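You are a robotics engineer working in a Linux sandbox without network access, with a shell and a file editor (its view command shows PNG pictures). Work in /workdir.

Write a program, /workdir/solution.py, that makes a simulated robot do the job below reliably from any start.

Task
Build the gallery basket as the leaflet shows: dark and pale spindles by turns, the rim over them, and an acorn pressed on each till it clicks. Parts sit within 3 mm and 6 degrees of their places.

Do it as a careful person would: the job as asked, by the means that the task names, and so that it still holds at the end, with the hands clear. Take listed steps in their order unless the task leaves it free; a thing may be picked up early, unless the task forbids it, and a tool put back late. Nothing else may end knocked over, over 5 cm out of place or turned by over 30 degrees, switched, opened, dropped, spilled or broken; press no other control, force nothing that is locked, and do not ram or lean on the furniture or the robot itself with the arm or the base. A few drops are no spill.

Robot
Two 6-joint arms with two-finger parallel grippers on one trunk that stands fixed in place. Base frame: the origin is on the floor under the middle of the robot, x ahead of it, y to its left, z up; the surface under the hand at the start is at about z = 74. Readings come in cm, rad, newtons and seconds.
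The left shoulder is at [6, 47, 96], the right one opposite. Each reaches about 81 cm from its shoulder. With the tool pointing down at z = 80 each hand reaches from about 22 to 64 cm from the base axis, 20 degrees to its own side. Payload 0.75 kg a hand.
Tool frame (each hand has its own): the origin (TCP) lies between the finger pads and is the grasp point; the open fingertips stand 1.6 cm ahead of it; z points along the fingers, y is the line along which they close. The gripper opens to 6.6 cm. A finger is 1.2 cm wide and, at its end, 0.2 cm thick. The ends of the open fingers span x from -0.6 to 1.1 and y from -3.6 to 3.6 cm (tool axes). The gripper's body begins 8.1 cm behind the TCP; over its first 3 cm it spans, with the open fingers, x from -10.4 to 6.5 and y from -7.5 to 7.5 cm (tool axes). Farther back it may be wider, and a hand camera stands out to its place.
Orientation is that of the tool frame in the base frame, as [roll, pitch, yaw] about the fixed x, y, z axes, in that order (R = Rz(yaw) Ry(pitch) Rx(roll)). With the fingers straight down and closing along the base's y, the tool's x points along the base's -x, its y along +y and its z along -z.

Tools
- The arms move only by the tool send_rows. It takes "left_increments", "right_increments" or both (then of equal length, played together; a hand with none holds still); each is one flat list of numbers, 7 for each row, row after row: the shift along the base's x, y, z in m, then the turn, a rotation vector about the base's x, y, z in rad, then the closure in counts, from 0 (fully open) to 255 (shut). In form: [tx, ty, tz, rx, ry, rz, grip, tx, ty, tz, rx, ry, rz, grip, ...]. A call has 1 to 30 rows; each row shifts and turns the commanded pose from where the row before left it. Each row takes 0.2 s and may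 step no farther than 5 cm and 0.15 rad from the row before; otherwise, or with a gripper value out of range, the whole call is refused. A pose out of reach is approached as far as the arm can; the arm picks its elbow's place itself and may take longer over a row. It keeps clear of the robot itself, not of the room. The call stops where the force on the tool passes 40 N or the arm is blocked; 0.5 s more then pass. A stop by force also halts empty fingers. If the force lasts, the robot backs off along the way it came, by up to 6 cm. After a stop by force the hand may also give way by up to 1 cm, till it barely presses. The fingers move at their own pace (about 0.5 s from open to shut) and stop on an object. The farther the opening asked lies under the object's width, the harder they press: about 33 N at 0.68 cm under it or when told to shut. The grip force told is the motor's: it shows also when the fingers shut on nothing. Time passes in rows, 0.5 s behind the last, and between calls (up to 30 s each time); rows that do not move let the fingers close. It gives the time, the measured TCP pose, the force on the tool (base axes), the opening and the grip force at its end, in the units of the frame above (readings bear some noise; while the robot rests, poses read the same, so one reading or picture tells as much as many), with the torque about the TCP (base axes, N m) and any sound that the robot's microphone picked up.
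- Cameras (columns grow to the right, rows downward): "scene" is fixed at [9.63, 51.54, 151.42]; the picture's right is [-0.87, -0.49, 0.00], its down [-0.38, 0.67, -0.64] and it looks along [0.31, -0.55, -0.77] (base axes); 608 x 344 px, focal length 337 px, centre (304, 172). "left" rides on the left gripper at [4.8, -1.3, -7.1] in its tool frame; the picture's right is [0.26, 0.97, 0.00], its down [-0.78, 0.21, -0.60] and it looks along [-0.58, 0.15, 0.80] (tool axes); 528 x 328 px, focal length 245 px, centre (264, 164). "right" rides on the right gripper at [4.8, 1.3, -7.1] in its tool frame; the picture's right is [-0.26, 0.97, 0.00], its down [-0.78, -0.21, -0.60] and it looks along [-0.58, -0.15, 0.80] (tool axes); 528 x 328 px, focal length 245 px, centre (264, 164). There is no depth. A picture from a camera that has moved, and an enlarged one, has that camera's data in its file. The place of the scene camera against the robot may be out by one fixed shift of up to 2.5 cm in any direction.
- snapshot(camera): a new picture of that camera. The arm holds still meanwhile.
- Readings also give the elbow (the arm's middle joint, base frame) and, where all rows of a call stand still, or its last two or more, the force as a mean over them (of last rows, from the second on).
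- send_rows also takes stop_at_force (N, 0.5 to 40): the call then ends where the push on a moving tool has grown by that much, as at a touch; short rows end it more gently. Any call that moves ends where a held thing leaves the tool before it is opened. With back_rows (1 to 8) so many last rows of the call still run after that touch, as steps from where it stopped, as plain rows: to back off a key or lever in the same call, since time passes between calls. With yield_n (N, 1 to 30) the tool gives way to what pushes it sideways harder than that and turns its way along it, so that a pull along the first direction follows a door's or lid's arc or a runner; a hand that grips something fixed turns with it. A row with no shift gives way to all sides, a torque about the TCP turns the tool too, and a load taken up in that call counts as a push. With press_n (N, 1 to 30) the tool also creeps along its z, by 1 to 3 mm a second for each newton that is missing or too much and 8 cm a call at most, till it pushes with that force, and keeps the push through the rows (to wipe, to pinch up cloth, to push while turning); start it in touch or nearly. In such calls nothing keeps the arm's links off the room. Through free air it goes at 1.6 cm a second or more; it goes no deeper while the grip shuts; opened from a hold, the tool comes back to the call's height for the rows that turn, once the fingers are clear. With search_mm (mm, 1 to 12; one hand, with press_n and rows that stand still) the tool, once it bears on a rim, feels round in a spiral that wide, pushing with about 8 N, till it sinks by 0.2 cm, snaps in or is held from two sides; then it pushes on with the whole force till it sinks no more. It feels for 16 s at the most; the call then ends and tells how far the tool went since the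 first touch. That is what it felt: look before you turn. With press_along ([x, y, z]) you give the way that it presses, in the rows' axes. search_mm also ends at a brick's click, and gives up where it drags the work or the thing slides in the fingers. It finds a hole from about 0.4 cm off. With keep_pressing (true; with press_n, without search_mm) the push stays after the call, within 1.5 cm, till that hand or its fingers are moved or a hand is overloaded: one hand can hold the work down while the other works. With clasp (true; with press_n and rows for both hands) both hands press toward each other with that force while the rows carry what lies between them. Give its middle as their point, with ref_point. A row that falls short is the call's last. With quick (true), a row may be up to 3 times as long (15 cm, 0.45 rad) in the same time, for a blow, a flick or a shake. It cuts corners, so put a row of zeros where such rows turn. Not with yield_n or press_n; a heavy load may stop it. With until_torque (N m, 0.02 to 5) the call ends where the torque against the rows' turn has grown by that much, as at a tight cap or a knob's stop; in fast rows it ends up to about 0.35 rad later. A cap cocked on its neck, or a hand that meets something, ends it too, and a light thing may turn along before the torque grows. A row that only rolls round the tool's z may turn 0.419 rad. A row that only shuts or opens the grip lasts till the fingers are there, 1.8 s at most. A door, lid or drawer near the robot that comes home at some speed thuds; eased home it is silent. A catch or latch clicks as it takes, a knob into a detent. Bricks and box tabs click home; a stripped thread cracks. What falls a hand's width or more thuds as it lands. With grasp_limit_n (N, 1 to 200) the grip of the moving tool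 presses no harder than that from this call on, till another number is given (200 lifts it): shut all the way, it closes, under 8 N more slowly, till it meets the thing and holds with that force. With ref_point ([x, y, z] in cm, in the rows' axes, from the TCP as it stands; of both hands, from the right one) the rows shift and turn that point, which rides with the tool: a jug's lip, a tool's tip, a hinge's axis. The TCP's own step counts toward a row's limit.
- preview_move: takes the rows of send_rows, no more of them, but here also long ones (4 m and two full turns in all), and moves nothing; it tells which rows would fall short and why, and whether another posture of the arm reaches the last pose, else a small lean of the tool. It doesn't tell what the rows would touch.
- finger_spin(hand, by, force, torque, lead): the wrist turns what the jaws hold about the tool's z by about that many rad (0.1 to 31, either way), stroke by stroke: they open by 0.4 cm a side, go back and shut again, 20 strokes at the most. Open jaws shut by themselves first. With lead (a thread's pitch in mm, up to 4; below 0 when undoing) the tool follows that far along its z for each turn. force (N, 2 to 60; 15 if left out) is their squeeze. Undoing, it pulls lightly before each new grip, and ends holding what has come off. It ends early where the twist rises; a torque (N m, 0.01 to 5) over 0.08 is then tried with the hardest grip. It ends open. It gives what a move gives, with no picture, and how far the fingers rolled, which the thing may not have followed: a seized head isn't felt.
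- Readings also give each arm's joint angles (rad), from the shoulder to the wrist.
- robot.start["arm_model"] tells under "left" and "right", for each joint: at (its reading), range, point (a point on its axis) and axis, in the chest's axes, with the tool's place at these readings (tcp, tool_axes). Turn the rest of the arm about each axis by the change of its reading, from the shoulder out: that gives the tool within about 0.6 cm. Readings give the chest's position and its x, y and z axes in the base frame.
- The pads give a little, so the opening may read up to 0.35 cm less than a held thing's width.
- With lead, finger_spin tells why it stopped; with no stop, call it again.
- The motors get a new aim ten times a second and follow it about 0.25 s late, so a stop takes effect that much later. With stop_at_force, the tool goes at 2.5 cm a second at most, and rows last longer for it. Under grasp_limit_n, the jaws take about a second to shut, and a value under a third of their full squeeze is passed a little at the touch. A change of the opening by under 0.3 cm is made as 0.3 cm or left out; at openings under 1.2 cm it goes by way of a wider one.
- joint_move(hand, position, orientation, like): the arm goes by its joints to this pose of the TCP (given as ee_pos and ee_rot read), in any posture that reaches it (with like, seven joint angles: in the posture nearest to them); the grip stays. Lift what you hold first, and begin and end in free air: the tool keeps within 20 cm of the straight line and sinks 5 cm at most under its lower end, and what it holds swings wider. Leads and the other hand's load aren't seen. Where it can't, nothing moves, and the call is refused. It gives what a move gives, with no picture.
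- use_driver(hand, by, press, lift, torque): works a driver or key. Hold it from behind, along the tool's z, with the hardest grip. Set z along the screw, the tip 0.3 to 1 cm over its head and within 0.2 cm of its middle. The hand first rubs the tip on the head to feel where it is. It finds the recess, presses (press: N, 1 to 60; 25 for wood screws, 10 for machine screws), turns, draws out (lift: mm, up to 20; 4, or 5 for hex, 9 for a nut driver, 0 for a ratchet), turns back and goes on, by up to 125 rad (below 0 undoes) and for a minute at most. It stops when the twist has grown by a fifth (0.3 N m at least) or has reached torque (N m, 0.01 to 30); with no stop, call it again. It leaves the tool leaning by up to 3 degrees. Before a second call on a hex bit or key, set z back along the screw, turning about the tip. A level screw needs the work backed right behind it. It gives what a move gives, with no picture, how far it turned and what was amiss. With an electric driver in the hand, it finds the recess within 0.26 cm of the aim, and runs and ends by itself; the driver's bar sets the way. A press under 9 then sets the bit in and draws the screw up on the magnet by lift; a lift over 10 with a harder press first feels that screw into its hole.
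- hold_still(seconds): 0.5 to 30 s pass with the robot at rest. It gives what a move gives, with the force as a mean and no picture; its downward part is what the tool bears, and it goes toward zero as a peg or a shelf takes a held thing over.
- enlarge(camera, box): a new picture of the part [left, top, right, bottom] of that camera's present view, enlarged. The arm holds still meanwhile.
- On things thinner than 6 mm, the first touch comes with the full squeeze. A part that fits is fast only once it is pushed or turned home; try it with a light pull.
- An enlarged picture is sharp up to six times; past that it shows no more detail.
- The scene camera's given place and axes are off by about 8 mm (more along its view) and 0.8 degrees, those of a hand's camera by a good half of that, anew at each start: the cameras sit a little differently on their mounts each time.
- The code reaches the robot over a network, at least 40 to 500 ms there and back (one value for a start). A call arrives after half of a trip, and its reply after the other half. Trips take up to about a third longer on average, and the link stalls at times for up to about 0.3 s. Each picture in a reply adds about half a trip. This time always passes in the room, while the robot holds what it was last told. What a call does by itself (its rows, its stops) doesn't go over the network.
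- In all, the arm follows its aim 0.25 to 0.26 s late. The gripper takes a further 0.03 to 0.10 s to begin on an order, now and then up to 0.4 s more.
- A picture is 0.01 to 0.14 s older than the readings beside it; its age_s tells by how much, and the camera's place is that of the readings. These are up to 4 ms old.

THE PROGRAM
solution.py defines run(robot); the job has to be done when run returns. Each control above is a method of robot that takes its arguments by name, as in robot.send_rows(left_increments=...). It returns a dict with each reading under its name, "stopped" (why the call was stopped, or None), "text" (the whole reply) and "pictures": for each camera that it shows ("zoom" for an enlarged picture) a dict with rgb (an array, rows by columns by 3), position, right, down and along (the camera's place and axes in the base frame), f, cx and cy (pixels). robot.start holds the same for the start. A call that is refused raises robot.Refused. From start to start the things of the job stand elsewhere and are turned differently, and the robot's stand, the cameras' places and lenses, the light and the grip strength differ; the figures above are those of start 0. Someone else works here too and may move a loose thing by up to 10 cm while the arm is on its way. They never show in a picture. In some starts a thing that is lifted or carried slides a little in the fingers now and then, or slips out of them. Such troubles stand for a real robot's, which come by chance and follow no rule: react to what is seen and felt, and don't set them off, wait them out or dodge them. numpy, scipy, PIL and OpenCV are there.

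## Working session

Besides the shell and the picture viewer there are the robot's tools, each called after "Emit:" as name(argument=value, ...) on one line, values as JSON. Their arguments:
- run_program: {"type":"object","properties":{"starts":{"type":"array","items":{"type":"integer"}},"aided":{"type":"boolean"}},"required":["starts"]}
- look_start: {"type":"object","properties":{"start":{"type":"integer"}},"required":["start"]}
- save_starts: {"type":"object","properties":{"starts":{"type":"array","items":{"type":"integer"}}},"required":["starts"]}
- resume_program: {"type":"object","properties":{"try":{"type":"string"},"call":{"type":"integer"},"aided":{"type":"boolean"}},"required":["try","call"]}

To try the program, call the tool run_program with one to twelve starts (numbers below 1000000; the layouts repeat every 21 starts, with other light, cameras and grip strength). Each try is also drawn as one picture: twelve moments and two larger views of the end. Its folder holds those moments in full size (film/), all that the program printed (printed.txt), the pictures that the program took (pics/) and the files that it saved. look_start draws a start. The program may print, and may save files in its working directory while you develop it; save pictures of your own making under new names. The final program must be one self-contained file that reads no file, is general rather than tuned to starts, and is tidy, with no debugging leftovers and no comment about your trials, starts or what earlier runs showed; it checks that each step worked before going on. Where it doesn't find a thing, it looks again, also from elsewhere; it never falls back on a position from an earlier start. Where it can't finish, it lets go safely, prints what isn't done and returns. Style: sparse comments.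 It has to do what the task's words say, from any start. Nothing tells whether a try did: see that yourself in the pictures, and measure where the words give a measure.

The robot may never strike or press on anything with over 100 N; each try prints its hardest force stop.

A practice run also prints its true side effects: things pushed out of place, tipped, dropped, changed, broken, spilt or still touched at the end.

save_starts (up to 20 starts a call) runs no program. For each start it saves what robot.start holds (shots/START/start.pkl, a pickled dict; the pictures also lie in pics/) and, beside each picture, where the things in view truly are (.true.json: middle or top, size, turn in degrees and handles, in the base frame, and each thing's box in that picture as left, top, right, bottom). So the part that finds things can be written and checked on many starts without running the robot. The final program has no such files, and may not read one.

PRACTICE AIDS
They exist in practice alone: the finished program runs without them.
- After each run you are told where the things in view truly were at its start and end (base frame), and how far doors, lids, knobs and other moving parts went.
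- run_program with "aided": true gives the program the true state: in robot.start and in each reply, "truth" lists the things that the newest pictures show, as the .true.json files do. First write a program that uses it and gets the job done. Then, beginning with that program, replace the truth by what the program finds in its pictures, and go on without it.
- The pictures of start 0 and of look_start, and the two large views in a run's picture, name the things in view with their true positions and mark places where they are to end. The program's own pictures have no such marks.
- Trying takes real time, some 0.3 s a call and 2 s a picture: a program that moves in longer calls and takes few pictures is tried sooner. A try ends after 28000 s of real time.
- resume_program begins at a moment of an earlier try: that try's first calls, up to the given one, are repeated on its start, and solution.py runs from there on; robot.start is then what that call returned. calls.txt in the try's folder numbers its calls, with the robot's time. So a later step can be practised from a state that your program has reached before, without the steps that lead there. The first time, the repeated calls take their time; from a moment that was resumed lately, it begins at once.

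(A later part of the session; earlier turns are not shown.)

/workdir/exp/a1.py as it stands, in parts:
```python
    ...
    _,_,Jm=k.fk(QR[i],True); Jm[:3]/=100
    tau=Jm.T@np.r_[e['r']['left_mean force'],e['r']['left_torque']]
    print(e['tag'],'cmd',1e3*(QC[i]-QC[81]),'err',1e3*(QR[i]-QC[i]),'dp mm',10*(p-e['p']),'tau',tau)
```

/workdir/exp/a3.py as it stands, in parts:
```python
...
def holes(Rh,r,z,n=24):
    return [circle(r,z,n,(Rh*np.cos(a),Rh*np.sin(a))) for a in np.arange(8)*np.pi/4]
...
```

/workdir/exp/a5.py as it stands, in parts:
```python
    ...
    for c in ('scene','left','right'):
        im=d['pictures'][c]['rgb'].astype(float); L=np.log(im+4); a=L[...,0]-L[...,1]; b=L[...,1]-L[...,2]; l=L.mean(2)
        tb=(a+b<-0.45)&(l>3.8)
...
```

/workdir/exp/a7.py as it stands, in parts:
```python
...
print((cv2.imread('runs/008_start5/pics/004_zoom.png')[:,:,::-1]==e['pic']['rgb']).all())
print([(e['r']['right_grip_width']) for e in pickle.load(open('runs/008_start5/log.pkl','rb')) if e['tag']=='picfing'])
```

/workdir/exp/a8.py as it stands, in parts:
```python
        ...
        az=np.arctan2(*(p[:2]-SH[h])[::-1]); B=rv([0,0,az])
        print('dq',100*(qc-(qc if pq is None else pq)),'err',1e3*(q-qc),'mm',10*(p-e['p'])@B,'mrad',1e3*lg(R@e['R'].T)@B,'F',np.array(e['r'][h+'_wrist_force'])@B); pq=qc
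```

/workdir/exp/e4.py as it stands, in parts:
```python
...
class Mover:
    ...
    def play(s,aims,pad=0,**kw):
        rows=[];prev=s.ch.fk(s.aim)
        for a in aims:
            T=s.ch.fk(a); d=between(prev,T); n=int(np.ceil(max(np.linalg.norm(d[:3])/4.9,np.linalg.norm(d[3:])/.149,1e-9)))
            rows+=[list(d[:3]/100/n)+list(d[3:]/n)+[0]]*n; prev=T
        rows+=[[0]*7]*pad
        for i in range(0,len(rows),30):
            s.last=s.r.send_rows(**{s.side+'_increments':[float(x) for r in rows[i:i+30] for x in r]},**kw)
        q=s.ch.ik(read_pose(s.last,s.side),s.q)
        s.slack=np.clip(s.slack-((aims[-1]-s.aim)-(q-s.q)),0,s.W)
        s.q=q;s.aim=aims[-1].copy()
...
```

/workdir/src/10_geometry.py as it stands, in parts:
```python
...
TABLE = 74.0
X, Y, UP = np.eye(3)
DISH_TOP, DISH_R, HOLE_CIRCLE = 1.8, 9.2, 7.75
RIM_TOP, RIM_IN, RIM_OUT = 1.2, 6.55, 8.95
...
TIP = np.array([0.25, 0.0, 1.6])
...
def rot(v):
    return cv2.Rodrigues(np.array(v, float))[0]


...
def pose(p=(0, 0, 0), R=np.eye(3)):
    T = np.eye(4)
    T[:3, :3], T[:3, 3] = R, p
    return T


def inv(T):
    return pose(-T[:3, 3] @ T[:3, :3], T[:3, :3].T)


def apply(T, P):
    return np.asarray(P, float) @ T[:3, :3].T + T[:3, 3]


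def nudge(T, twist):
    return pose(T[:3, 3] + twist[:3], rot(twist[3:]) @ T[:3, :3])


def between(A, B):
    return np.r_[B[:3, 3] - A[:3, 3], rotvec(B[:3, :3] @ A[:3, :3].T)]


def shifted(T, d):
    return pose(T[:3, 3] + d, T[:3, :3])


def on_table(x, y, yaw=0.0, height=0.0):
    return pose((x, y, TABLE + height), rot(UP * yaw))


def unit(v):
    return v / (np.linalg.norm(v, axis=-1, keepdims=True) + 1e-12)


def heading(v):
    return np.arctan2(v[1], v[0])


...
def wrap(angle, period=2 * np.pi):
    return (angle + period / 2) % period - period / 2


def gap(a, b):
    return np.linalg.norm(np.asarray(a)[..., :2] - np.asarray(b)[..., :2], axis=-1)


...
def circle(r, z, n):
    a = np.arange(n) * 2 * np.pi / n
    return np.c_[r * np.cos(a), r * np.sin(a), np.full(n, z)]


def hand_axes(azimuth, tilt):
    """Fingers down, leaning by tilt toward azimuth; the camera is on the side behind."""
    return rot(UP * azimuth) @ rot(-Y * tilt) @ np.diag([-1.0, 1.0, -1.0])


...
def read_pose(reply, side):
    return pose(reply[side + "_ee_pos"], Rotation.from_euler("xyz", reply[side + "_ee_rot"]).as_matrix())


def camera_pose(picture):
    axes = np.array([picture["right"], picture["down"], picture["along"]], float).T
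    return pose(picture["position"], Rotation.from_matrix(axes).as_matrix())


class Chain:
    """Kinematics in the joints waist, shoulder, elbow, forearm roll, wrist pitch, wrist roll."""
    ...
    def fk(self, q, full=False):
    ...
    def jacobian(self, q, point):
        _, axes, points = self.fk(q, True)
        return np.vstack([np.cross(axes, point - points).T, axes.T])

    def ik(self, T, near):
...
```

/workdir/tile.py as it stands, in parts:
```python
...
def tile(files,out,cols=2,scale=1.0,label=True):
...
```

```bash
cd /workdir; cat > src/20_vision.py <<'E'


# Turned parts as (radius, height) outlines, from the foot up.

DISH = np.array([(0, 0), (8.95, 0), (9.2, 0.25), (9.2, 1.55), (8.95, 1.8), (0, 1.8)])
RIM = np.array([(6.75, 0), (8.75, 0), (8.95, 0.2), (8.95, 1.0), (8.75, 1.2), (6.75, 1.2), (6.55, 1.0), (6.55, 0.2),
                (6.75, 0), (8.75, 0)])
ACORN = np.array([(0, 0), (0.75, 0), (0.9, 0.15), (0.9, 0.85), (0.75, 0.95), (0.78, 1.25), (0.66, 1.7), (0.36, 2.15),
                  (0, 2.4)])
SPINDLE = np.array([(0, 0), (0.25, 0), (0.35, 0.1), (0.35, 1.1), (0.7, 1.1), (0.7, 1.5), (0.5, 1.7), (0.65, 1.9),
                    (0.5, 2.1), (0.8, 3.0), (0.75, 4.0), (0.45, 6.3), (0.6, 6.6), (0.5, 6.9), (0.7, 7.0), (0.7, 7.4),
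                    (0.35, 7.4), (0.35, 9.4), (0.25, 9.5), (0, 9.5)])
HOLES = circle(HOLE_CIRCLE, 0.0, 8)

# Cross-sections of a finger: height along the tool, x from, x to, y from, y to (y beyond the jaw's opening).
FINGER = np.array([(1.6, -0.35, 0.85, 0.0, 0.3), (-4.4, -1.9, 2.4, 0.55, 2.3), (-5.4, -2.9, 3.4, 0.65, 2.7),
                   (-6.6, -2.9, 3.4, 0.65, 2.7)])

# Kinds of edge: colour mix that falls outward across it (None: any change), colour inside, colour outside.
EDGES = {"wood": ((1, 0, -1), "wood", "table"), "hole": ((-1, 0, 0), None, "wood"),
         "acorn": ((1, -1.3, 0), "acorn", None), "pale": (None, "pale", None), "dark": (None, "dark", None),
         "finger": (None, "finger", None)}


def above(x, level, soft):
    return np.clip(0.5 + (x - level) / (2 * soft), 0, 1)


class View:
    """A picture with its camera's pose and its colour classes."""

    def __init__(self, picture, T, tool=None, opening=0.0):
        self.rgb = np.ascontiguousarray(picture["rgb"], np.float32)
        self.f, self.centre = picture["f"], np.array([picture["cx"], picture["cy"]]) - 0.5
        self.size = np.array(self.rgb.shape[1::-1])
        self.T, self.tool, self.opening = T, tool, opening
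        tone = np.log(cv2.GaussianBlur(self.rgb, (0, 0), 0.7) + 4)
        a, b, light = tone[..., 0] - tone[..., 1], tone[..., 1] - tone[..., 2], tone.mean(2)
        red = above(a - b, 0.27, 0.08) * above(a, 0.33, 0.08)
        self.colours = {
            "table": above(-a - b, 0.2, 0.1),
            "wood": above(a, 0.21, 0.05) * above(b, 0.15, 0.05) * (1 - red),
            "acorn": red,
            "pale": above(b, 0.2, 0.04) * above(b - a, 0.07, 0.04) * above(-a, -0.3, 0.04) * above(light, 4.1, 0.2),
            "dark": above(a, 0.17, 0.05) * above(b, 0.1, 0.05) * above(-light, -4.5, 0.15) * (1 - red),
            "finger": above(-light, -4.3, 0.15) * above(-abs(a + b), -0.33, 0.08)}

    @property
    def eye(self):
        return self.T[:3, 3]

    def project(self, P):
        C = (P - self.eye) @ self.T[:3, :3]
        return self.centre + self.f * C[..., :2] / np.maximum(C[..., 2:], 1e-3)

    def on_level(self, uv, z):
        uv = np.asarray(uv, float)
        d = np.concatenate([(uv - self.centre) / self.f, np.ones(uv.shape[:-1] + (1,))], -1) @ self.T[:3, :3].T
        return self.eye + d * (z - self.eye[2]) / np.minimum(d[..., 2:], -1e-3)

    def scale(self, p):
        return self.f / max((p - self.eye) @ self.T[:3, 2], 1.0)

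    def sample(self, image, uv):
        flat = np.clip(uv.reshape(-1, 2), -5, 5000).astype(np.float32)
        grid = np.resize(flat, (len(flat) // 1024 + 1, 1024, 2))
        out = cv2.remap(image, grid, None, cv2.INTER_LINEAR, borderMode=cv2.BORDER_REPLICATE)
        return out.reshape((-1,) + image.shape[2:])[:len(flat)].reshape(uv.shape[:-1] + image.shape[2:])

    def colour(self, name, P):
        return self.sample(self.colours[name], self.project(P))

    def sees(self, P, border=2.0, margin=0.06):
        """Which points are in the picture and not behind the camera's own fingers."""
        uv = self.project(P)
        seen = ((uv > border) & (uv < self.size - 1 - border)).all(-1)
        if self.tool is None or not seen.any():
            return seen
        back = inv(self.tool)
        eye, ends = apply(back, self.eye), apply(back, P[seen])
        clear = np.ones(len(ends), bool)
        for side in (1, -1):
            start, ray = eye * (1, side, 1) - Y * self.opening / 2, (ends - eye) * (1, side, 1)
            for normals, offsets in FINGER_SOLIDS:
                slope = ray @ normals.T
                cross = (offsets + margin - normals @ start) / np.where(abs(slope) < 1e-9, 1e-9, slope)
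                enter = np.where(slope < 0, cross, 0).max(1)
                clear &= enter >= np.where(slope >= 0, cross, 0.985).min(1)
        seen[seen] = clear
        return seen


def finger_solids():
    solids = []
    for a, b in zip(FINGER, FINGER[1:]):
        normals, offsets = [UP, -UP], [a[0], -b[0]]
        for column, axis, sign in ((1, X, -1), (2, X, 1), (3, Y, -1), (4, Y, 1)):
            n = unit(sign * (axis - UP * (b[column] - a[column]) / (b[0] - a[0])))
            normals.append(n)
            offsets.append(n @ (axis * a[column] + UP * a[0]))
        solids.append((np.array(normals), np.array(offsets)))
    return solids


FINGER_SOLIDS = finger_solids()


def outline(profile, eye, step):
    """Points and outward normals on the contour of a turned part, in its own frame."""
    rho, phi = np.hypot(eye[0], eye[1]) + 1e-6, heading(eye)
    d = np.diff(profile, axis=0)
    length = np.hypot(*d.T)
    n = np.c_[d[:, 1], -d[:, 0]] / length[:, None]
    level = profile[:-1, 0] * n[:, 0] - n[:, 1] * (eye[2] - profile[:-1, 1])
    rows = []
    for i, (r, z) in enumerate(profile[:-1]):
        if abs(level[i]) < abs(n[i, 0]) * rho:
            count = max(1, round(length[i] / step))
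            along = profile[i] + d[i] * ((np.arange(count) + 0.5) / count)[:, None]
            rows.append(np.c_[along, np.tile(np.r_[np.arccos(level[i] / (n[i, 0] * rho)), n[i]], (count, 1))])
        if i and n[i - 1, 0] * n[i, 1] > n[i - 1, 1] * n[i, 0]:
            count = max(2, round(np.pi * r / step))
            a = (np.arange(count) + 0.5) * np.pi / count
            a = a[(n[i, 0] * rho * np.cos(a) > level[i]) != (n[i - 1, 0] * rho * np.cos(a) > level[i - 1])]
            e = unit(np.c_[np.full(len(a), eye[2] - z), r - rho * np.cos(a)])
            rows.append(np.c_[np.tile((r, z), (len(a), 1)), a, e * np.sign(e @ (n[i] + n[i - 1]))[:, None]])
    r, z, a, nr, nz = np.tile(np.vstack(rows), (2, 1)).T
    a = phi + a * np.repeat([1, -1], len(a) // 2)
    P, N = np.c_[r * np.cos(a), r * np.sin(a), z], np.c_[nr * np.cos(a), nr * np.sin(a), nz]
    if profile[0, 0] > 0:
        return P, N
    heights = np.arange(0.02, profile[-1, 1], 0.06)
    rise = np.where(abs(z - eye[2]) < 1e-6, 1e-6, z - eye[2])
    passing = eye[:2] + (P - eye)[:, None, :2] * ((heights - eye[2]) / rise[:, None])[..., None]
    free = (np.linalg.norm(passing, axis=2) > np.interp(heights, profile[:, 1], profile[:, 0]) - 0.015).all(1)
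    return P[free], N[free]


def bores(eye, top, radius, chamfer, which):
    """The visible edge of the dark part of chamfered holes."""
    out = circle(1.0, 0.0, 14)
    centres = np.repeat(HOLES[list(which)], len(out), 0) + UP * top
    out = np.tile(out, (len(which), 1))
    P = centres + out * radius - UP * chamfer
    ray = eye - P
    covered = np.linalg.norm(out * radius + ray * (1, 1, 0) * chamfer / np.maximum(ray[:, 2:], 0.1), axis=1) > radius + chamfer
    N = unit(np.cross(ray, np.cross(UP, out)))
    return P[~covered], (N * np.sign((N * out).sum(1))[:, None])[~covered]


def round_model(kind, holes=range(8)):
    profile, bore = (DISH, (DISH_TOP, 0.39, 0.11)) if kind == "dish" else (RIM, (RIM_TOP, 0.42, 0.15))
    return lambda eye, step: [outline(profile, eye, step) + ("wood",)] + (
        [bores(eye, *bore, holes) + ("hole",)] if len(holes) else [])


def turned_model(profile, colour, low=-1.0, high=99.0):
    def edges(eye, step):
        P, N = outline(profile, eye, step)
        keep = (P[:, 2] > low) & (P[:, 2] < high)
        return [(P[keep], N[keep], colour)]
    return edges


def seek_edges(view, uv, normal, kind, reach):
    """Offset (px) of the likeliest edge along each normal, and whether there is one."""
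    mix, inside, outside = EDGES[kind]
    s = np.arange(-np.ceil(reach) - 3, np.ceil(reach) + 3.1, 0.5)
    line = uv[:, None] + normal[:, None] * s[:, None]
    side = normal[:, None, ::-1] * (0.8, -0.8)
    rgb = sum(view.sample(view.rgb, line + k * side) for k in (-1, 0, 1)) / 3
    fall = rgb[:, 3:-7] - rgb[:, 7:-3]
    fall = np.linalg.norm(fall, axis=2) if mix is None else fall @ np.array(mix, np.float32)
    score = fall * np.exp(-0.5 * (s[5:-5] / (1.2 * reach)) ** 2)
    if inside:
        share = view.sample(view.colours[inside], line)
        score = score * np.maximum(share[:, :-10], share[:, 2:-8])
    score = score * (view.sample(view.colours[outside], line[:, 10:]) if outside else 1 - 0.85 * share[:, 10:])
    peak = np.zeros(fall.shape, bool)
    peak[:, 1:-1] = (fall[:, 1:-1] >= fall[:, :-2]) & (fall[:, 1:-1] > fall[:, 2:])
    rows, best = np.arange(len(uv)), np.clip((score * peak).argmax(1), 1, fall.shape[1] - 2)
    a, b, c = (fall[rows, best + k] for k in (-1, 0, 1))
    offset = s[best + 5] + 0.25 * np.clip((a - c) / np.minimum(a - 2 * b + c, -1e-6), -1, 1)
    return offset, (score * peak)[rows, best] > 7


class Fit:
    """A part's pose, fitted to its edges in some views. Spread is the doubt about the first guess, in the given axes."""

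    def __init__(self, views, model, T, spread, reach, axes=np.eye(3), skip=None):
        self.T, guess = T, T
        prior = np.kron(np.eye(2), axes.T) / np.array(spread, float)[:, None]
        finest = max(view.scale(T[:3, 3]) for view in views)
        reaches = [2.5, 2.5]
        while reaches[0] < reach * finest:
            reaches.insert(0, min(reaches[0] * 1.7, reach * finest))
        self.share, self.count, self.information = 0.0, 0, prior.T @ prior
        for pixels in reaches:
            J, miss, tried = self.measure(views, model, pixels, finest, skip)
            if len(miss) < 6:
                self.share, self.count = 0.0, 0
                return
            step, pull = np.zeros(6), prior @ between(self.T, guess)
            for soft in (1.0, 0.5, 0.3, 0.2, 0.2, 0.2):
                weight = 1 / (1 + ((miss - J @ step) / (soft * pixels)) ** 2) ** 2 / (0.3 * pixels) ** 2
                self.information = J.T @ (J * weight[:, None]) + prior.T @ prior
                step = np.linalg.solve(self.information, J.T @ (weight * miss) + prior.T @ pull)
            self.T = nudge(self.T, step)
        self.count = int((abs(miss - J @ step) < 1.0).sum())
        self.share = self.count / tried

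    def measure(self, views, model, pixels, finest, skip):
        rows, misses, tried = [np.zeros((0, 6))], [np.zeros(0)], 1
        for view in views:
            scale = view.scale(self.T[:3, 3])
            for P, N, kind in model(apply(inv(self.T), view.eye), 3.0 / scale):
                P, N = apply(self.T, P), N @ self.T[:3, :3].T
                seen = view.sees(P, border=4.0)
                if skip:
                    seen &= ~skip(view, P)
                if not seen.any():
                    continue
                P, N = P[seen], N[seen]
                flat = (N @ view.T[:3, :3])[:, :2]
                reach = max(2.5, pixels * scale / finest)
                offset, found = seek_edges(view, view.project(P), unit(flat), kind, min(reach, 0.35 * scale + 1)
                                           if kind == "hole" else reach)
                gain = view.f / ((P - view.eye) @ view.T[:3, 2]) / np.linalg.norm(flat, axis=1)
                rows.append((np.c_[N, np.cross(P - self.T[:3, 3], N)] * gain[:, None])[found])
                misses.append(offset[found])
                tried += len(P)
        return np.vstack(rows), np.concatenate(misses), tried

    def doubt(self, point):
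        """Standard deviation (cm) of a point that rides with the part, along x, y and z."""
        carry = np.c_[np.eye(3), np.cross(np.eye(3), point - self.T[:3, 3]).T]
        return np.sqrt(np.diag(carry @ np.linalg.inv(self.information) @ carry.T))


def table_grid(step, height=0.0):
    x, y = np.meshgrid(np.arange(14, 86, step), np.arange(-66, 66, step), indexing="ij")
    return np.stack([x, y, np.full(x.shape, TABLE + height)], -1)


def spot_round(view, kind):
    """Rough place of the dish or the rim lying on the table, and how well it matches."""
    grid = table_grid(0.5, 1.2)
    seen = view.sees(grid) & (gap(grid, view.eye) < 2.5 * (view.eye[2] - TABLE))
    wood, table = (view.colour(name, grid) * seen for name in ("wood", "table"))
    r = np.hypot(*np.mgrid[-13:13.1:0.5, -13:13.1:0.5])
    zones = ((r > 6.8) & (r < 8.8), (r < 5.8), (r > 10.2) & (r < 12.2))
    wanted = (wood - table, wood - table if kind == "dish" else table - wood, table - wood)
    score = np.min([cv2.filter2D(image.astype(np.float32), -1, (zone / zone.sum()).astype(np.float32))
                    for image, zone in zip(wanted, zones)], 0)
    best = np.unravel_index(ndimage.uniform_filter(score, 3).argmax(), score.shape)
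    return on_table(*grid[best][:2]), score[best]


def fit_round(view, kind, T, shift, lean):
    """Fits the dish or the rim from a rough guess, finding its turn from its holes."""
    spread = [shift] * 3 + [lean, lean, 1e-3]
    T = Fit([view], round_model(kind, ()), T, spread, min(shift * 1.5, 2.0)).T
    turns = np.radians(np.arange(-22.5, 22.5, 0.75))
    top = (DISH_TOP if kind == "dish" else RIM_TOP) - 0.15
    P = np.array([apply(T, HOLES @ rot(UP * turn).T + UP * top) for turn in turns])
    red, seen = view.sample(view.rgb, view.project(P))[..., 0], view.sees(P)
    shade = ((red - np.median(red, 0)) * seen).sum(1)
    return Fit([view], round_model(kind), T @ pose(R=rot(UP * turns[shade.argmin()])), spread[:5] + [0.05], 0.3)
E
cat > src/30_arm.py <<'E'


OPEN = 6.6

# Doubt about an arm's errors: joint zeros, sag of four joints, base shift, camera shift and camera turn.
ERROR_SPREAD = np.r_[0.03, 0.02, 0.02, 0.03, 0.03, 0.05, 0.005, 0.005, 0.006, 0.006, 0.1, 0.1, 0.3,
                     0.4, 0.4, 0.9, 0.007, 0.007, 0.007]


class Arm:
    """One arm. Poses given to it are true poses; it corrects them for its estimated errors."""

    def __init__(self, robot, side):
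        self.robot, self.side, self.reply = robot, side, robot.start
        self.sign = 1 if side == "left" else -1
        self.chain = Chain(robot.start, side)
        self.base = self.chain.shoulder
        self.mount = inv(read_pose(robot.start, side)) @ camera_pose(robot.start["pictures"][side])
        self.lens = robot.start["pictures"][side]
        self.errors = np.zeros(len(ERROR_SPREAD))
        self.q = self.chain.ik(read_pose(robot.start, side), np.zeros(6))
        self.aim, self.slack, self.grip = self.q.copy(), 0.0, 0

    def sag(self, q):
        T, axes, points = self.chain.fk(q, True)
        lever = (axes * np.cross(T[:3, 3] - 10 * T[:3, 2] - points, -UP)).sum(1)
        return lever[1:5] / (50, 30, 10, 10)

    def bent(self, q):
        return self.errors[:6] + np.r_[0, self.errors[6:10] * self.sag(q), 0]

    def tool(self, q=None):
        q = self.q if q is None else q
        return shifted(self.chain.fk(q + self.bent(q)), self.errors[10:13])

    def tip(self):
        return apply(self.tool(), TIP)

    def true_mount(self):
        return self.mount @ pose(self.errors[13:16], rot(self.errors[16:19]))

    def camera(self, q):
        """The camera's pose and how it changes with the errors."""
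        tool = self.tool(q)
        T = tool @ self.true_mount()
        J = self.chain.jacobian(q + self.bent(q), T[:3, 3] - self.errors[10:13])
        return T, np.hstack([J, J[:, 1:5] * self.sag(q), np.eye(6)[:, :3], np.kron(np.eye(2), (tool @ self.mount)[:3, :3])])

    def solve(self, T, near=None):
        q = self.chain.ik(shifted(T, -self.errors[10:13]), self.q if near is None else near)
        return q - self.bent(q)

    def posture(self, T):
        return self.solve(T, np.zeros(6))

    def comfort(self, T):
        return self.chain.comfort(self.posture(T))

    def outward(self, p):
        return heading(np.asarray(p)[:2] - self.base[:2])

    @property
    def opening(self):
        return self.reply[self.side + "_grip_width"]

    @property
    def force(self):
        return np.array(self.reply.get(self.side + "_mean force", self.reply[self.side + "_wrist_force"]))

    def play(self, aims, rest=0, **options):
        """Sends the command through these postures; returns the reason if the robot stopped early."""
        rows, before = [], self.chain.fk(self.aim)
        for aim in aims:
            after = self.chain.fk(aim)
            d = between(before, after)
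            n = int(max(np.linalg.norm(d[:3]) / 4.9, np.linalg.norm(d[3:]) / 0.149)) + 1
            rows += [[*(d[:3] / (100 * n)), *(d[3:] / n), self.grip]] * n
            before = after
        rows += [[0] * 6 + [self.grip]] * rest
        goal = aims[-1] if len(aims) else self.aim
        for first in range(0, len(rows), 30):
            increments = [float(v) for row in rows[first:first + 30] for v in row]
            self.reply = self.robot.send_rows(**{self.side + "_increments": increments}, **options)
            if self.reply["stopped"]:
                break
        q = self.chain.ik(read_pose(self.reply, self.side), self.q if self.reply["stopped"] else goal)
        if self.reply["stopped"]:
            goal, self.slack = q, 0.0
        else:
            self.slack = np.clip(self.slack - (goal - self.aim - q + self.q)[1], 0, self.play_band(q))
        self.q, self.aim = q, goal.copy()
        return self.reply["stopped"]

    def play_band(self, q):
        """How far the shoulder's command can reverse before friction lets the joint follow."""
        return 0.035 * self.sag(q)[0]

    def follow(self, postures, gain=1.0, **options):
        """Moves through postures, carrying the present lag along and taking up the shoulder's play."""
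        start, slack, aims, last = self.aim + self.slack * np.eye(6)[1], self.slack, [], self.q
        for q in postures:
            if abs(q[1] - last[1]) > 0.008:
                slack, last = (0.0 if q[1] > last[1] else self.play_band(q)), q
            aims.append(start + gain * (q - self.q) - slack * np.eye(6)[1])
        return self.play(aims, **options)

    def line(self, T, pace=3.0, **options):
        here = self.tool()
        d = between(here, T)
        n = int(max(np.linalg.norm(d[:3]) / pace, np.linalg.norm(d[3:]) / 0.12)) + 1
        postures = [self.q]
        for k in range(n):
            postures.append(self.solve(nudge(here, d * (k + 1) / n), postures[-1]))
        return self.follow(postures[1:], **options)

    def rise(self, height, pace=3.0):
        return self.line(shifted(self.tool(), UP * height), pace)

    def swing(self, q, **options):
        """Moves by the joints, easing in and out."""
        path = [self.chain.fk(self.q + (q - self.q) * u) for u in np.linspace(0, 1, 9)]
        steps = abs(np.array([between(a, b) for a, b in zip(path, path[1:])]))
        n = int(1.25 * 8 * max(np.linalg.norm(steps[:, :3], axis=1).max() / 4.5,
                               np.linalg.norm(steps[:, 3:], axis=1).max() / 0.14)) + 1
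        speed = np.minimum(np.minimum(np.arange(n) + 0.7, n - np.arange(n) - 0.3), 2.0)
        return self.follow([self.q + (q - self.q) * u for u in np.cumsum(speed) / speed.sum()], **options)

    def settle(self, T, point=TIP, within=0.07, height=0.3, lean=0.02, tries=6):
        """Creeps onto a pose until a point that rides with the tool is in place."""
        for _ in range(tries + 1):
            miss = apply(self.tool(), point) - apply(T, point)
            good = np.hypot(*miss[:2]) < within and abs(miss[2]) < height and \
                np.linalg.norm(between(self.tool(), T)[3:]) < lean
            if good or _ == tries:
                return good
            self.follow([self.solve(T)], gain=0.7)

    def fingers(self, width, **options):
        self.grip = int(round(255 * np.clip(1 - width / OPEN, 0, 1)))
        self.play([], rest=1, **options)

    def look(self, around=None, margin=0.6):
        """A picture from the hand, enlarged to frame the given points."""
        box = None
        if around is not None:
            C = apply(inv(self.tool() @ self.true_mount()), around)
            size = np.array(self.lens["rgb"].shape[1::-1], float)
            uv = (self.lens["cx"], self.lens["cy"]) + self.lens["f"] * C[:, :2] / np.maximum(C[:, 2:], 1)
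            pad = margin * self.lens["f"] / max(C[:, 2].mean(), 1)
            low, high = np.clip(uv.min(0) - pad, 0, size), np.clip(uv.max(0) + pad, 0, size)
            half = size / 2 * max(((high - low) / size).max(), 0.2)
            middle = np.clip((low + high) / 2, half, size - half)
            if half[0] < 0.45 * size[0]:
                box = [int(round(v)) for v in (*(middle - half), *(middle + half))]
        if box:
            picture = self.robot.enlarge(camera=self.side, box=box)["pictures"]["zoom"]
        else:
            picture = self.robot.snapshot(camera=self.side)["pictures"][self.side]
        self.q = self.chain.ik(camera_pose(picture) @ inv(self.mount), self.q)
        view = View(picture, self.tool() @ self.true_mount(), self.tool(), self.opening)
        view.arm, view.q = self, self.q
        return view

    def viewpoint(self, target, R, distance, high=0.25):
        """The tool pose with these axes that shows the target above the fingertips."""
        mount = self.true_mount()
        return pose(target - R @ (mount[:3, 3] + distance * unit(mount[:3, 2] - high * mount[:3, 1])), R)


class Calibration:
    """Estimates both arms' errors from sightings of the dish and the rim on the table."""

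    def __init__(self, arms):
        self.arms, self.sightings, self.places, self.cost = arms, [], [], 0.0

    def add(self, view, fit, place=None):
        """Takes in a sighting of a known place, else of a new one; returns that place."""
        turn = np.kron(np.eye(2), view.T[:3, :3].T)
        doubt = turn @ np.linalg.inv(fit.information) @ turn.T + np.diag([0.03] * 3 + [0.002] * 3) ** 2
        seen = (view.arm, view.q, inv(view.T) @ fit.T, np.linalg.cholesky(np.linalg.inv(doubt)).T)
        errors, places = [arm.errors for arm in self.arms], self.places
        for where in ([] if place is None else [place]) + [len(places)]:
            self.places = places + [np.r_[fit.T[:2, 3], heading(fit.T[:3, 0])]] * (where == len(places))
            cost = self.solve(self.sightings + [seen + (where,)])
            if cost < self.cost + 45:
                self.sightings.append(seen + (where,))
                self.cost = cost
                return where
            for arm, old in zip(self.arms, errors):
                arm.errors = old
        self.places = places
        return place

    def solve(self, sightings):
        n = len(ERROR_SPREAD)
        for _ in range(4):
            size = 2 * n + 3 * len(self.places)
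            rows = [np.eye(size)[:2 * n] / np.tile(ERROR_SPREAD, 2)[:, None]]
            misses = [-arm.errors / ERROR_SPREAD for arm in self.arms]
            for arm, q, relative, weight, place in sightings:
                camera, J = arm.camera(q)
                seen, (x, y, yaw) = camera @ relative, self.places[place]
                yaw = heading(seen[:3, 0]) + wrap(yaw - heading(seen[:3, 0]), np.pi / 4)
                J[:3] += np.cross(J[3:].T, seen[:3, 3] - camera[:3, 3]).T
                row, first = np.zeros((6, size)), n * self.arms.index(arm)
                row[:, first:first + n] = J
                row[[0, 1, 5], 2 * n + 3 * place + np.arange(3)] = -1
                weight = weight @ np.kron(np.eye(2), camera[:3, :3].T)
                rows.append(weight @ row)
                misses.append(weight @ between(seen, on_table(x, y, yaw)))
            A, b = np.vstack(rows), np.concatenate(misses)
            step = np.linalg.solve(A.T @ A + 1e-9 * np.eye(size), A.T @ b)
            for k, arm in enumerate(self.arms):
                arm.errors = arm.errors + step[k * n:(k + 1) * n]
            self.places = [place + d for place, d in zip(self.places, step[2 * n:].reshape(-1, 3))]
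        return ((A @ step - b) ** 2).sum()

    def where(self, place):
        return on_table(*self.places[place])
E
cat > exp/dev.py <<'E'


import pickle as _pickle, os as _os, time as _time, copy as _copy
np.set_printoptions(precision=2, suppress=True, linewidth=220)
_LOG = open('log.txt', 'w', buffering=1)
def log(*a): print('[%d]' % len(_REC), *a, file=_LOG)
_REC = []
class Recorder:
    def __init__(self, robot):
        self._r = robot; self.start = robot.start; self.Refused = robot.Refused; self.truth = robot.start.get('truth')
    def __getattr__(self, name):
        def call(**kw):
            r = getattr(self._r, name)(**kw)
            slim = {k: v for k, v in r.items() if k != 'pictures'}
            slim['pictures'] = {c: {k: (cv2.imencode('.png', v)[1] if k == 'rgb' else v) for k, v in p.items()} for c, p in r.get('pictures', {}).items()}
            _REC.append((name, kw, slim)); self.truth = r.get('truth', self.truth)
            if r.get('stopped'): log('STOP', r['stopped'])
            for k, v in r.items():
                if 'sound' in k or 'heard' in k: log('SOUND', k, v)
            return r
        return call
def save_rec(robot): _pickle.dump((robot.start, _REC), open('rec.pkl', 'wb'))
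E
cat > exp/e5.py <<'E'

def run(robot):
    robot = Recorder(robot)
    try: main(robot)
    finally: save_rec(robot)
def main(robot):
    arms = [Arm(robot, 'left'), Arm(robot, 'right')]
    cal = Calibration(arms)
    views = []
    for a in arms:
        a.line(pose([a.tool()[0,3], a.tool()[1,3], 106], a.tool()[:3,:3]))
        a.swing(a.posture(pose([28, a.sign*40, 108], hand_axes(0, -0.3))))
    dish = None; place = None
    for a in arms:
        for y, az in ((40, 0), (15, -0.3)):
            a.swing(a.posture(pose([34, a.sign*y, 108], hand_axes(az*a.sign, -0.3))), rest=1)
            v = a.look(); views.append(v)
            for kind in ('dish', 'rim'):
                T, s = spot_round(v, kind)
                if s > 0.3:
                    f = fit_round(v, kind, T, 1.5, 0.05); log(a.side, kind, s, f.T[:3,3], f.share, f.count)
                    if kind == 'dish' and f.share > 0.6: place = cal.add(v, f, place)
        az = a.outward(cal.where(place)[:3,3])
        for daz, tilt, roll, dist in [(0,0,0,30),(0,-0.1,1.5,26),(0.7,0.3,0,26),(0,0.45,0,27),(-0.7,0.3,0,26),(0,-0.1,-1.5,26),(0,0.5,-2.6,25),(0,-0.3,0,24)]:
            D = cal.where(place)
            for k in range(12):
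                T = a.viewpoint(D[:3,3]+UP*1.8, hand_axes(az+daz, tilt+0.06*k) @ rot(UP*roll), dist+k*0.7)
                if a.comfort(T) > 0.1 and T[2,3] > 89.5: break
            else: log('skip'); continue
            a.swing(a.posture(T), rest=1)
            v = a.look(apply(D, circle(9.2, 1, 16)), 2.0); views.append(v)
            T, s = spot_round(v, 'dish')
            f = fit_round(v, 'dish', T, 1.5, 0.05); c0 = cal.cost
            if f.share > 0.6: place = cal.add(v, f, place)
            log(a.side, k, 'spot %.2f share %.2f n %d' % (s, f.share, f.count), 'place', place, 'innov', between(D, f.T)[:3], np.degrees(between(D, f.T)[3:5]), 'dcost %.1f' % (cal.cost - c0))
        a.swing(a.posture(pose([36, a.sign*40, 108], hand_axes(a.sign*0.2, 0))), rest=1)
        for w in (6.6, 4.0, 2.0):
            a.fingers(w); a.play([], rest=2); a.look()
        a.fingers(6.6)
        log(a.side, 'err', np.degrees(a.errors[:10]), a.errors[10:16], np.degrees(a.errors[16:]))
    D = cal.where(place); print('dish', D[:2,3], np.degrees(heading(D[:3,0])) % 45, 'places', len(cal.places), 'cost %.0f' % cal.cost, len(cal.sightings))
    _pickle.dump([a.errors for a in arms], open('errors.pkl', 'wb'))
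E
cat > exp/t1.py <<'E'
import glob,pickle
for f in sorted(glob.glob('src/[123]*.py')): exec(open(f).read())
np.set_printoptions(precision=2,suppress=True,linewidth=200)
import time
st=pickle.load(open('shots/5/start.pkl','rb'))
class R: start=st
arms=[Arm(R,'left'),Arm(R,'right')]; cal=Calibration(arms); place=None
for e in pickle.load(open('runs/007_start26/log.pkl','rb')):
    if 'pic' not in e or e['tag']=='pichyst': continue
    a=arms[e['h']=='right']; R.snapshot=lambda camera:{'pictures':{camera:e['pic']}}
    a.q=a.chain.ik(read_pose(e['r'],a.side),np.zeros(6))
    t=time.time(); v=a.look(); T,s=spot_round(v,'dish'); f=fit_round(v,'dish',T,1.5,.05); t1=time.time()
    c=cal.cost; place=cal.add(v,f,place)
    print('%.2f %.2f'%(s,f.share),f.count,f.T[:3,3],f.doubt(f.T[:3,3])*10,place,'%.1f'%(cal.cost-c),cal.places[place],'%.2f %.2f'%(t1-t,time.time()-t1))
for a in arms: print(np.degrees(a.errors[:10]),a.errors[10:16],np.degrees(a.errors[16:]))
E
python3 exp/t1.py
```

```text
0.65 0.96 234 [42.01 18.29 74.62] [0.11 0.09 0.25] 0 1.7 [43.3  18.72  0.04] 0.09 0.00
0.52 0.94 207 [43.26 18.7  74.  ] [0.1  0.11 0.15] 0 0.3 [43.29 18.65  0.03] 0.08 0.01
0.62 0.95 253 [43.31 18.75 73.82] [0.13 0.08 0.18] 0 2.2 [43.82 18.34  0.02] 0.08 0.01
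0.80 0.93 247 [43.85 18.3  73.96] [0.22 0.14 0.23] 0 4.8 [43.78 18.32  0.02] 0.09 0.01
0.56 0.94 205 [43.84 18.3  74.  ] [0.11 0.14 0.22] 0 2.1 [43.86 18.25  0.02] 0.07 0.02
0.60 0.94 231 [43.97 18.06 73.96] [0.08 0.09 0.2 ] 0 1.7 [43.69 17.98  0.02] 0.07 0.02
0.60 0.82 195 [43.75 18.02 74.01] [0.09 0.1  0.22] 0 2.9 [43.75 17.94  0.02] 0.07 0.03
0.60 0.93 226 [43.8  17.93 74.  ] [0.09 0.09 0.21] 0 2.2 [43.78 17.92  0.02] 0.07 0.03
0.59 0.93 202 [43.78 17.95 74.03] [0.09 0.09 0.23] 0 3.0 [43.78 17.94  0.02] 0.07 0.03
0.60 0.81 192 [43.77 17.95 74.01] [0.09 0.1  0.23] 0 0.8 [43.79 17.93  0.02] 0.08 0.04
0.59 0.96 225 [43.78 17.92 73.98] [0.09 0.09 0.2 ] 0 1.8 [43.79 17.93  0.02] 0.08 0.04
0.61 0.98 213 [43.79 17.94 74.02] [0.11 0.1  0.21] 0 3.0 [43.79 17.92  0.02] 0.08 0.04
0.60 1.00 221 [43.8  17.92 73.97] [0.09 0.11 0.2 ] 0 3.3 [43.8  17.91  0.02] 0.07 0.05
0.65 0.97 245 [43.78 17.92 73.99] [0.17 0.1  0.18] 0 2.1 [43.79 17.92  0.02] 0.07 0.05
0.65 0.87 216 [43.8  17.91 73.99] [0.1  0.15 0.22] 0 0.3 [43.79 17.92  0.02] 0.09 0.05
0.80 1.00 248 [43.73 17.93 73.97] [0.15 0.11 0.4 ] 0 2.7 [43.8  17.92  0.02] 0.08 0.06
0.65 0.99 219 [43.79 17.89 74.01] [0.12 0.1  0.25] 0 1.3 [43.8  17.92  0.02] 0.08 0.06
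0.89 0.92 240 [43.75 17.75 75.02] [0.19 0.23 0.35] 0 1.7 [43.07 17.   -0.  ] 0.07 0.06
0.76 0.93 222 [43.01 16.99 73.94] [0.24 0.29 0.3 ] 0 0.4 [43.23 17.2   0.  ] 0.07 0.07
0.63 0.87 203 [43.2  17.18 74.07] [0.25 0.29 0.24] 0 0.9 [43.15 17.1   0.  ] 0.07 0.07
0.90 0.90 235 [43.08 16.84 73.94] [0.22 0.18 0.33] 0 3.5 [43.16 17.08  0.  ] 0.08 0.07
0.84 0.92 239 [43.12 17.07 74.01] [0.14 0.25 0.27] 0 1.3 [43.17 17.08  0.  ] 0.08 0.08
0.93 0.95 243 [43.18 17.03 73.98] [0.11 0.29 0.32] 0 1.0 [43.16 17.07  0.  ] 0.08 0.08
0.90 0.90 223 [43.12 17.02 74.01] [0.28 0.16 0.34] 0 1.6 [43.15 17.06  0.  ] 0.08 0.08
[-1.25  0.3  -0.46  1.89 -0.75  0.97 -0.02 -0.    0.13  0.11] [-0.   -0.03 -0.06 -0.47  0.21  0.97] [ 0.2  -0.01  0.06]
[-0.47  0.44 -0.04  0.19  0.86 -2.47  0.08 -0.   -0.13  0.11] [ 0.    0.03  0.1   0.18 -0.13 -0.03] [ 0.32  0.1  -0.  ]
```

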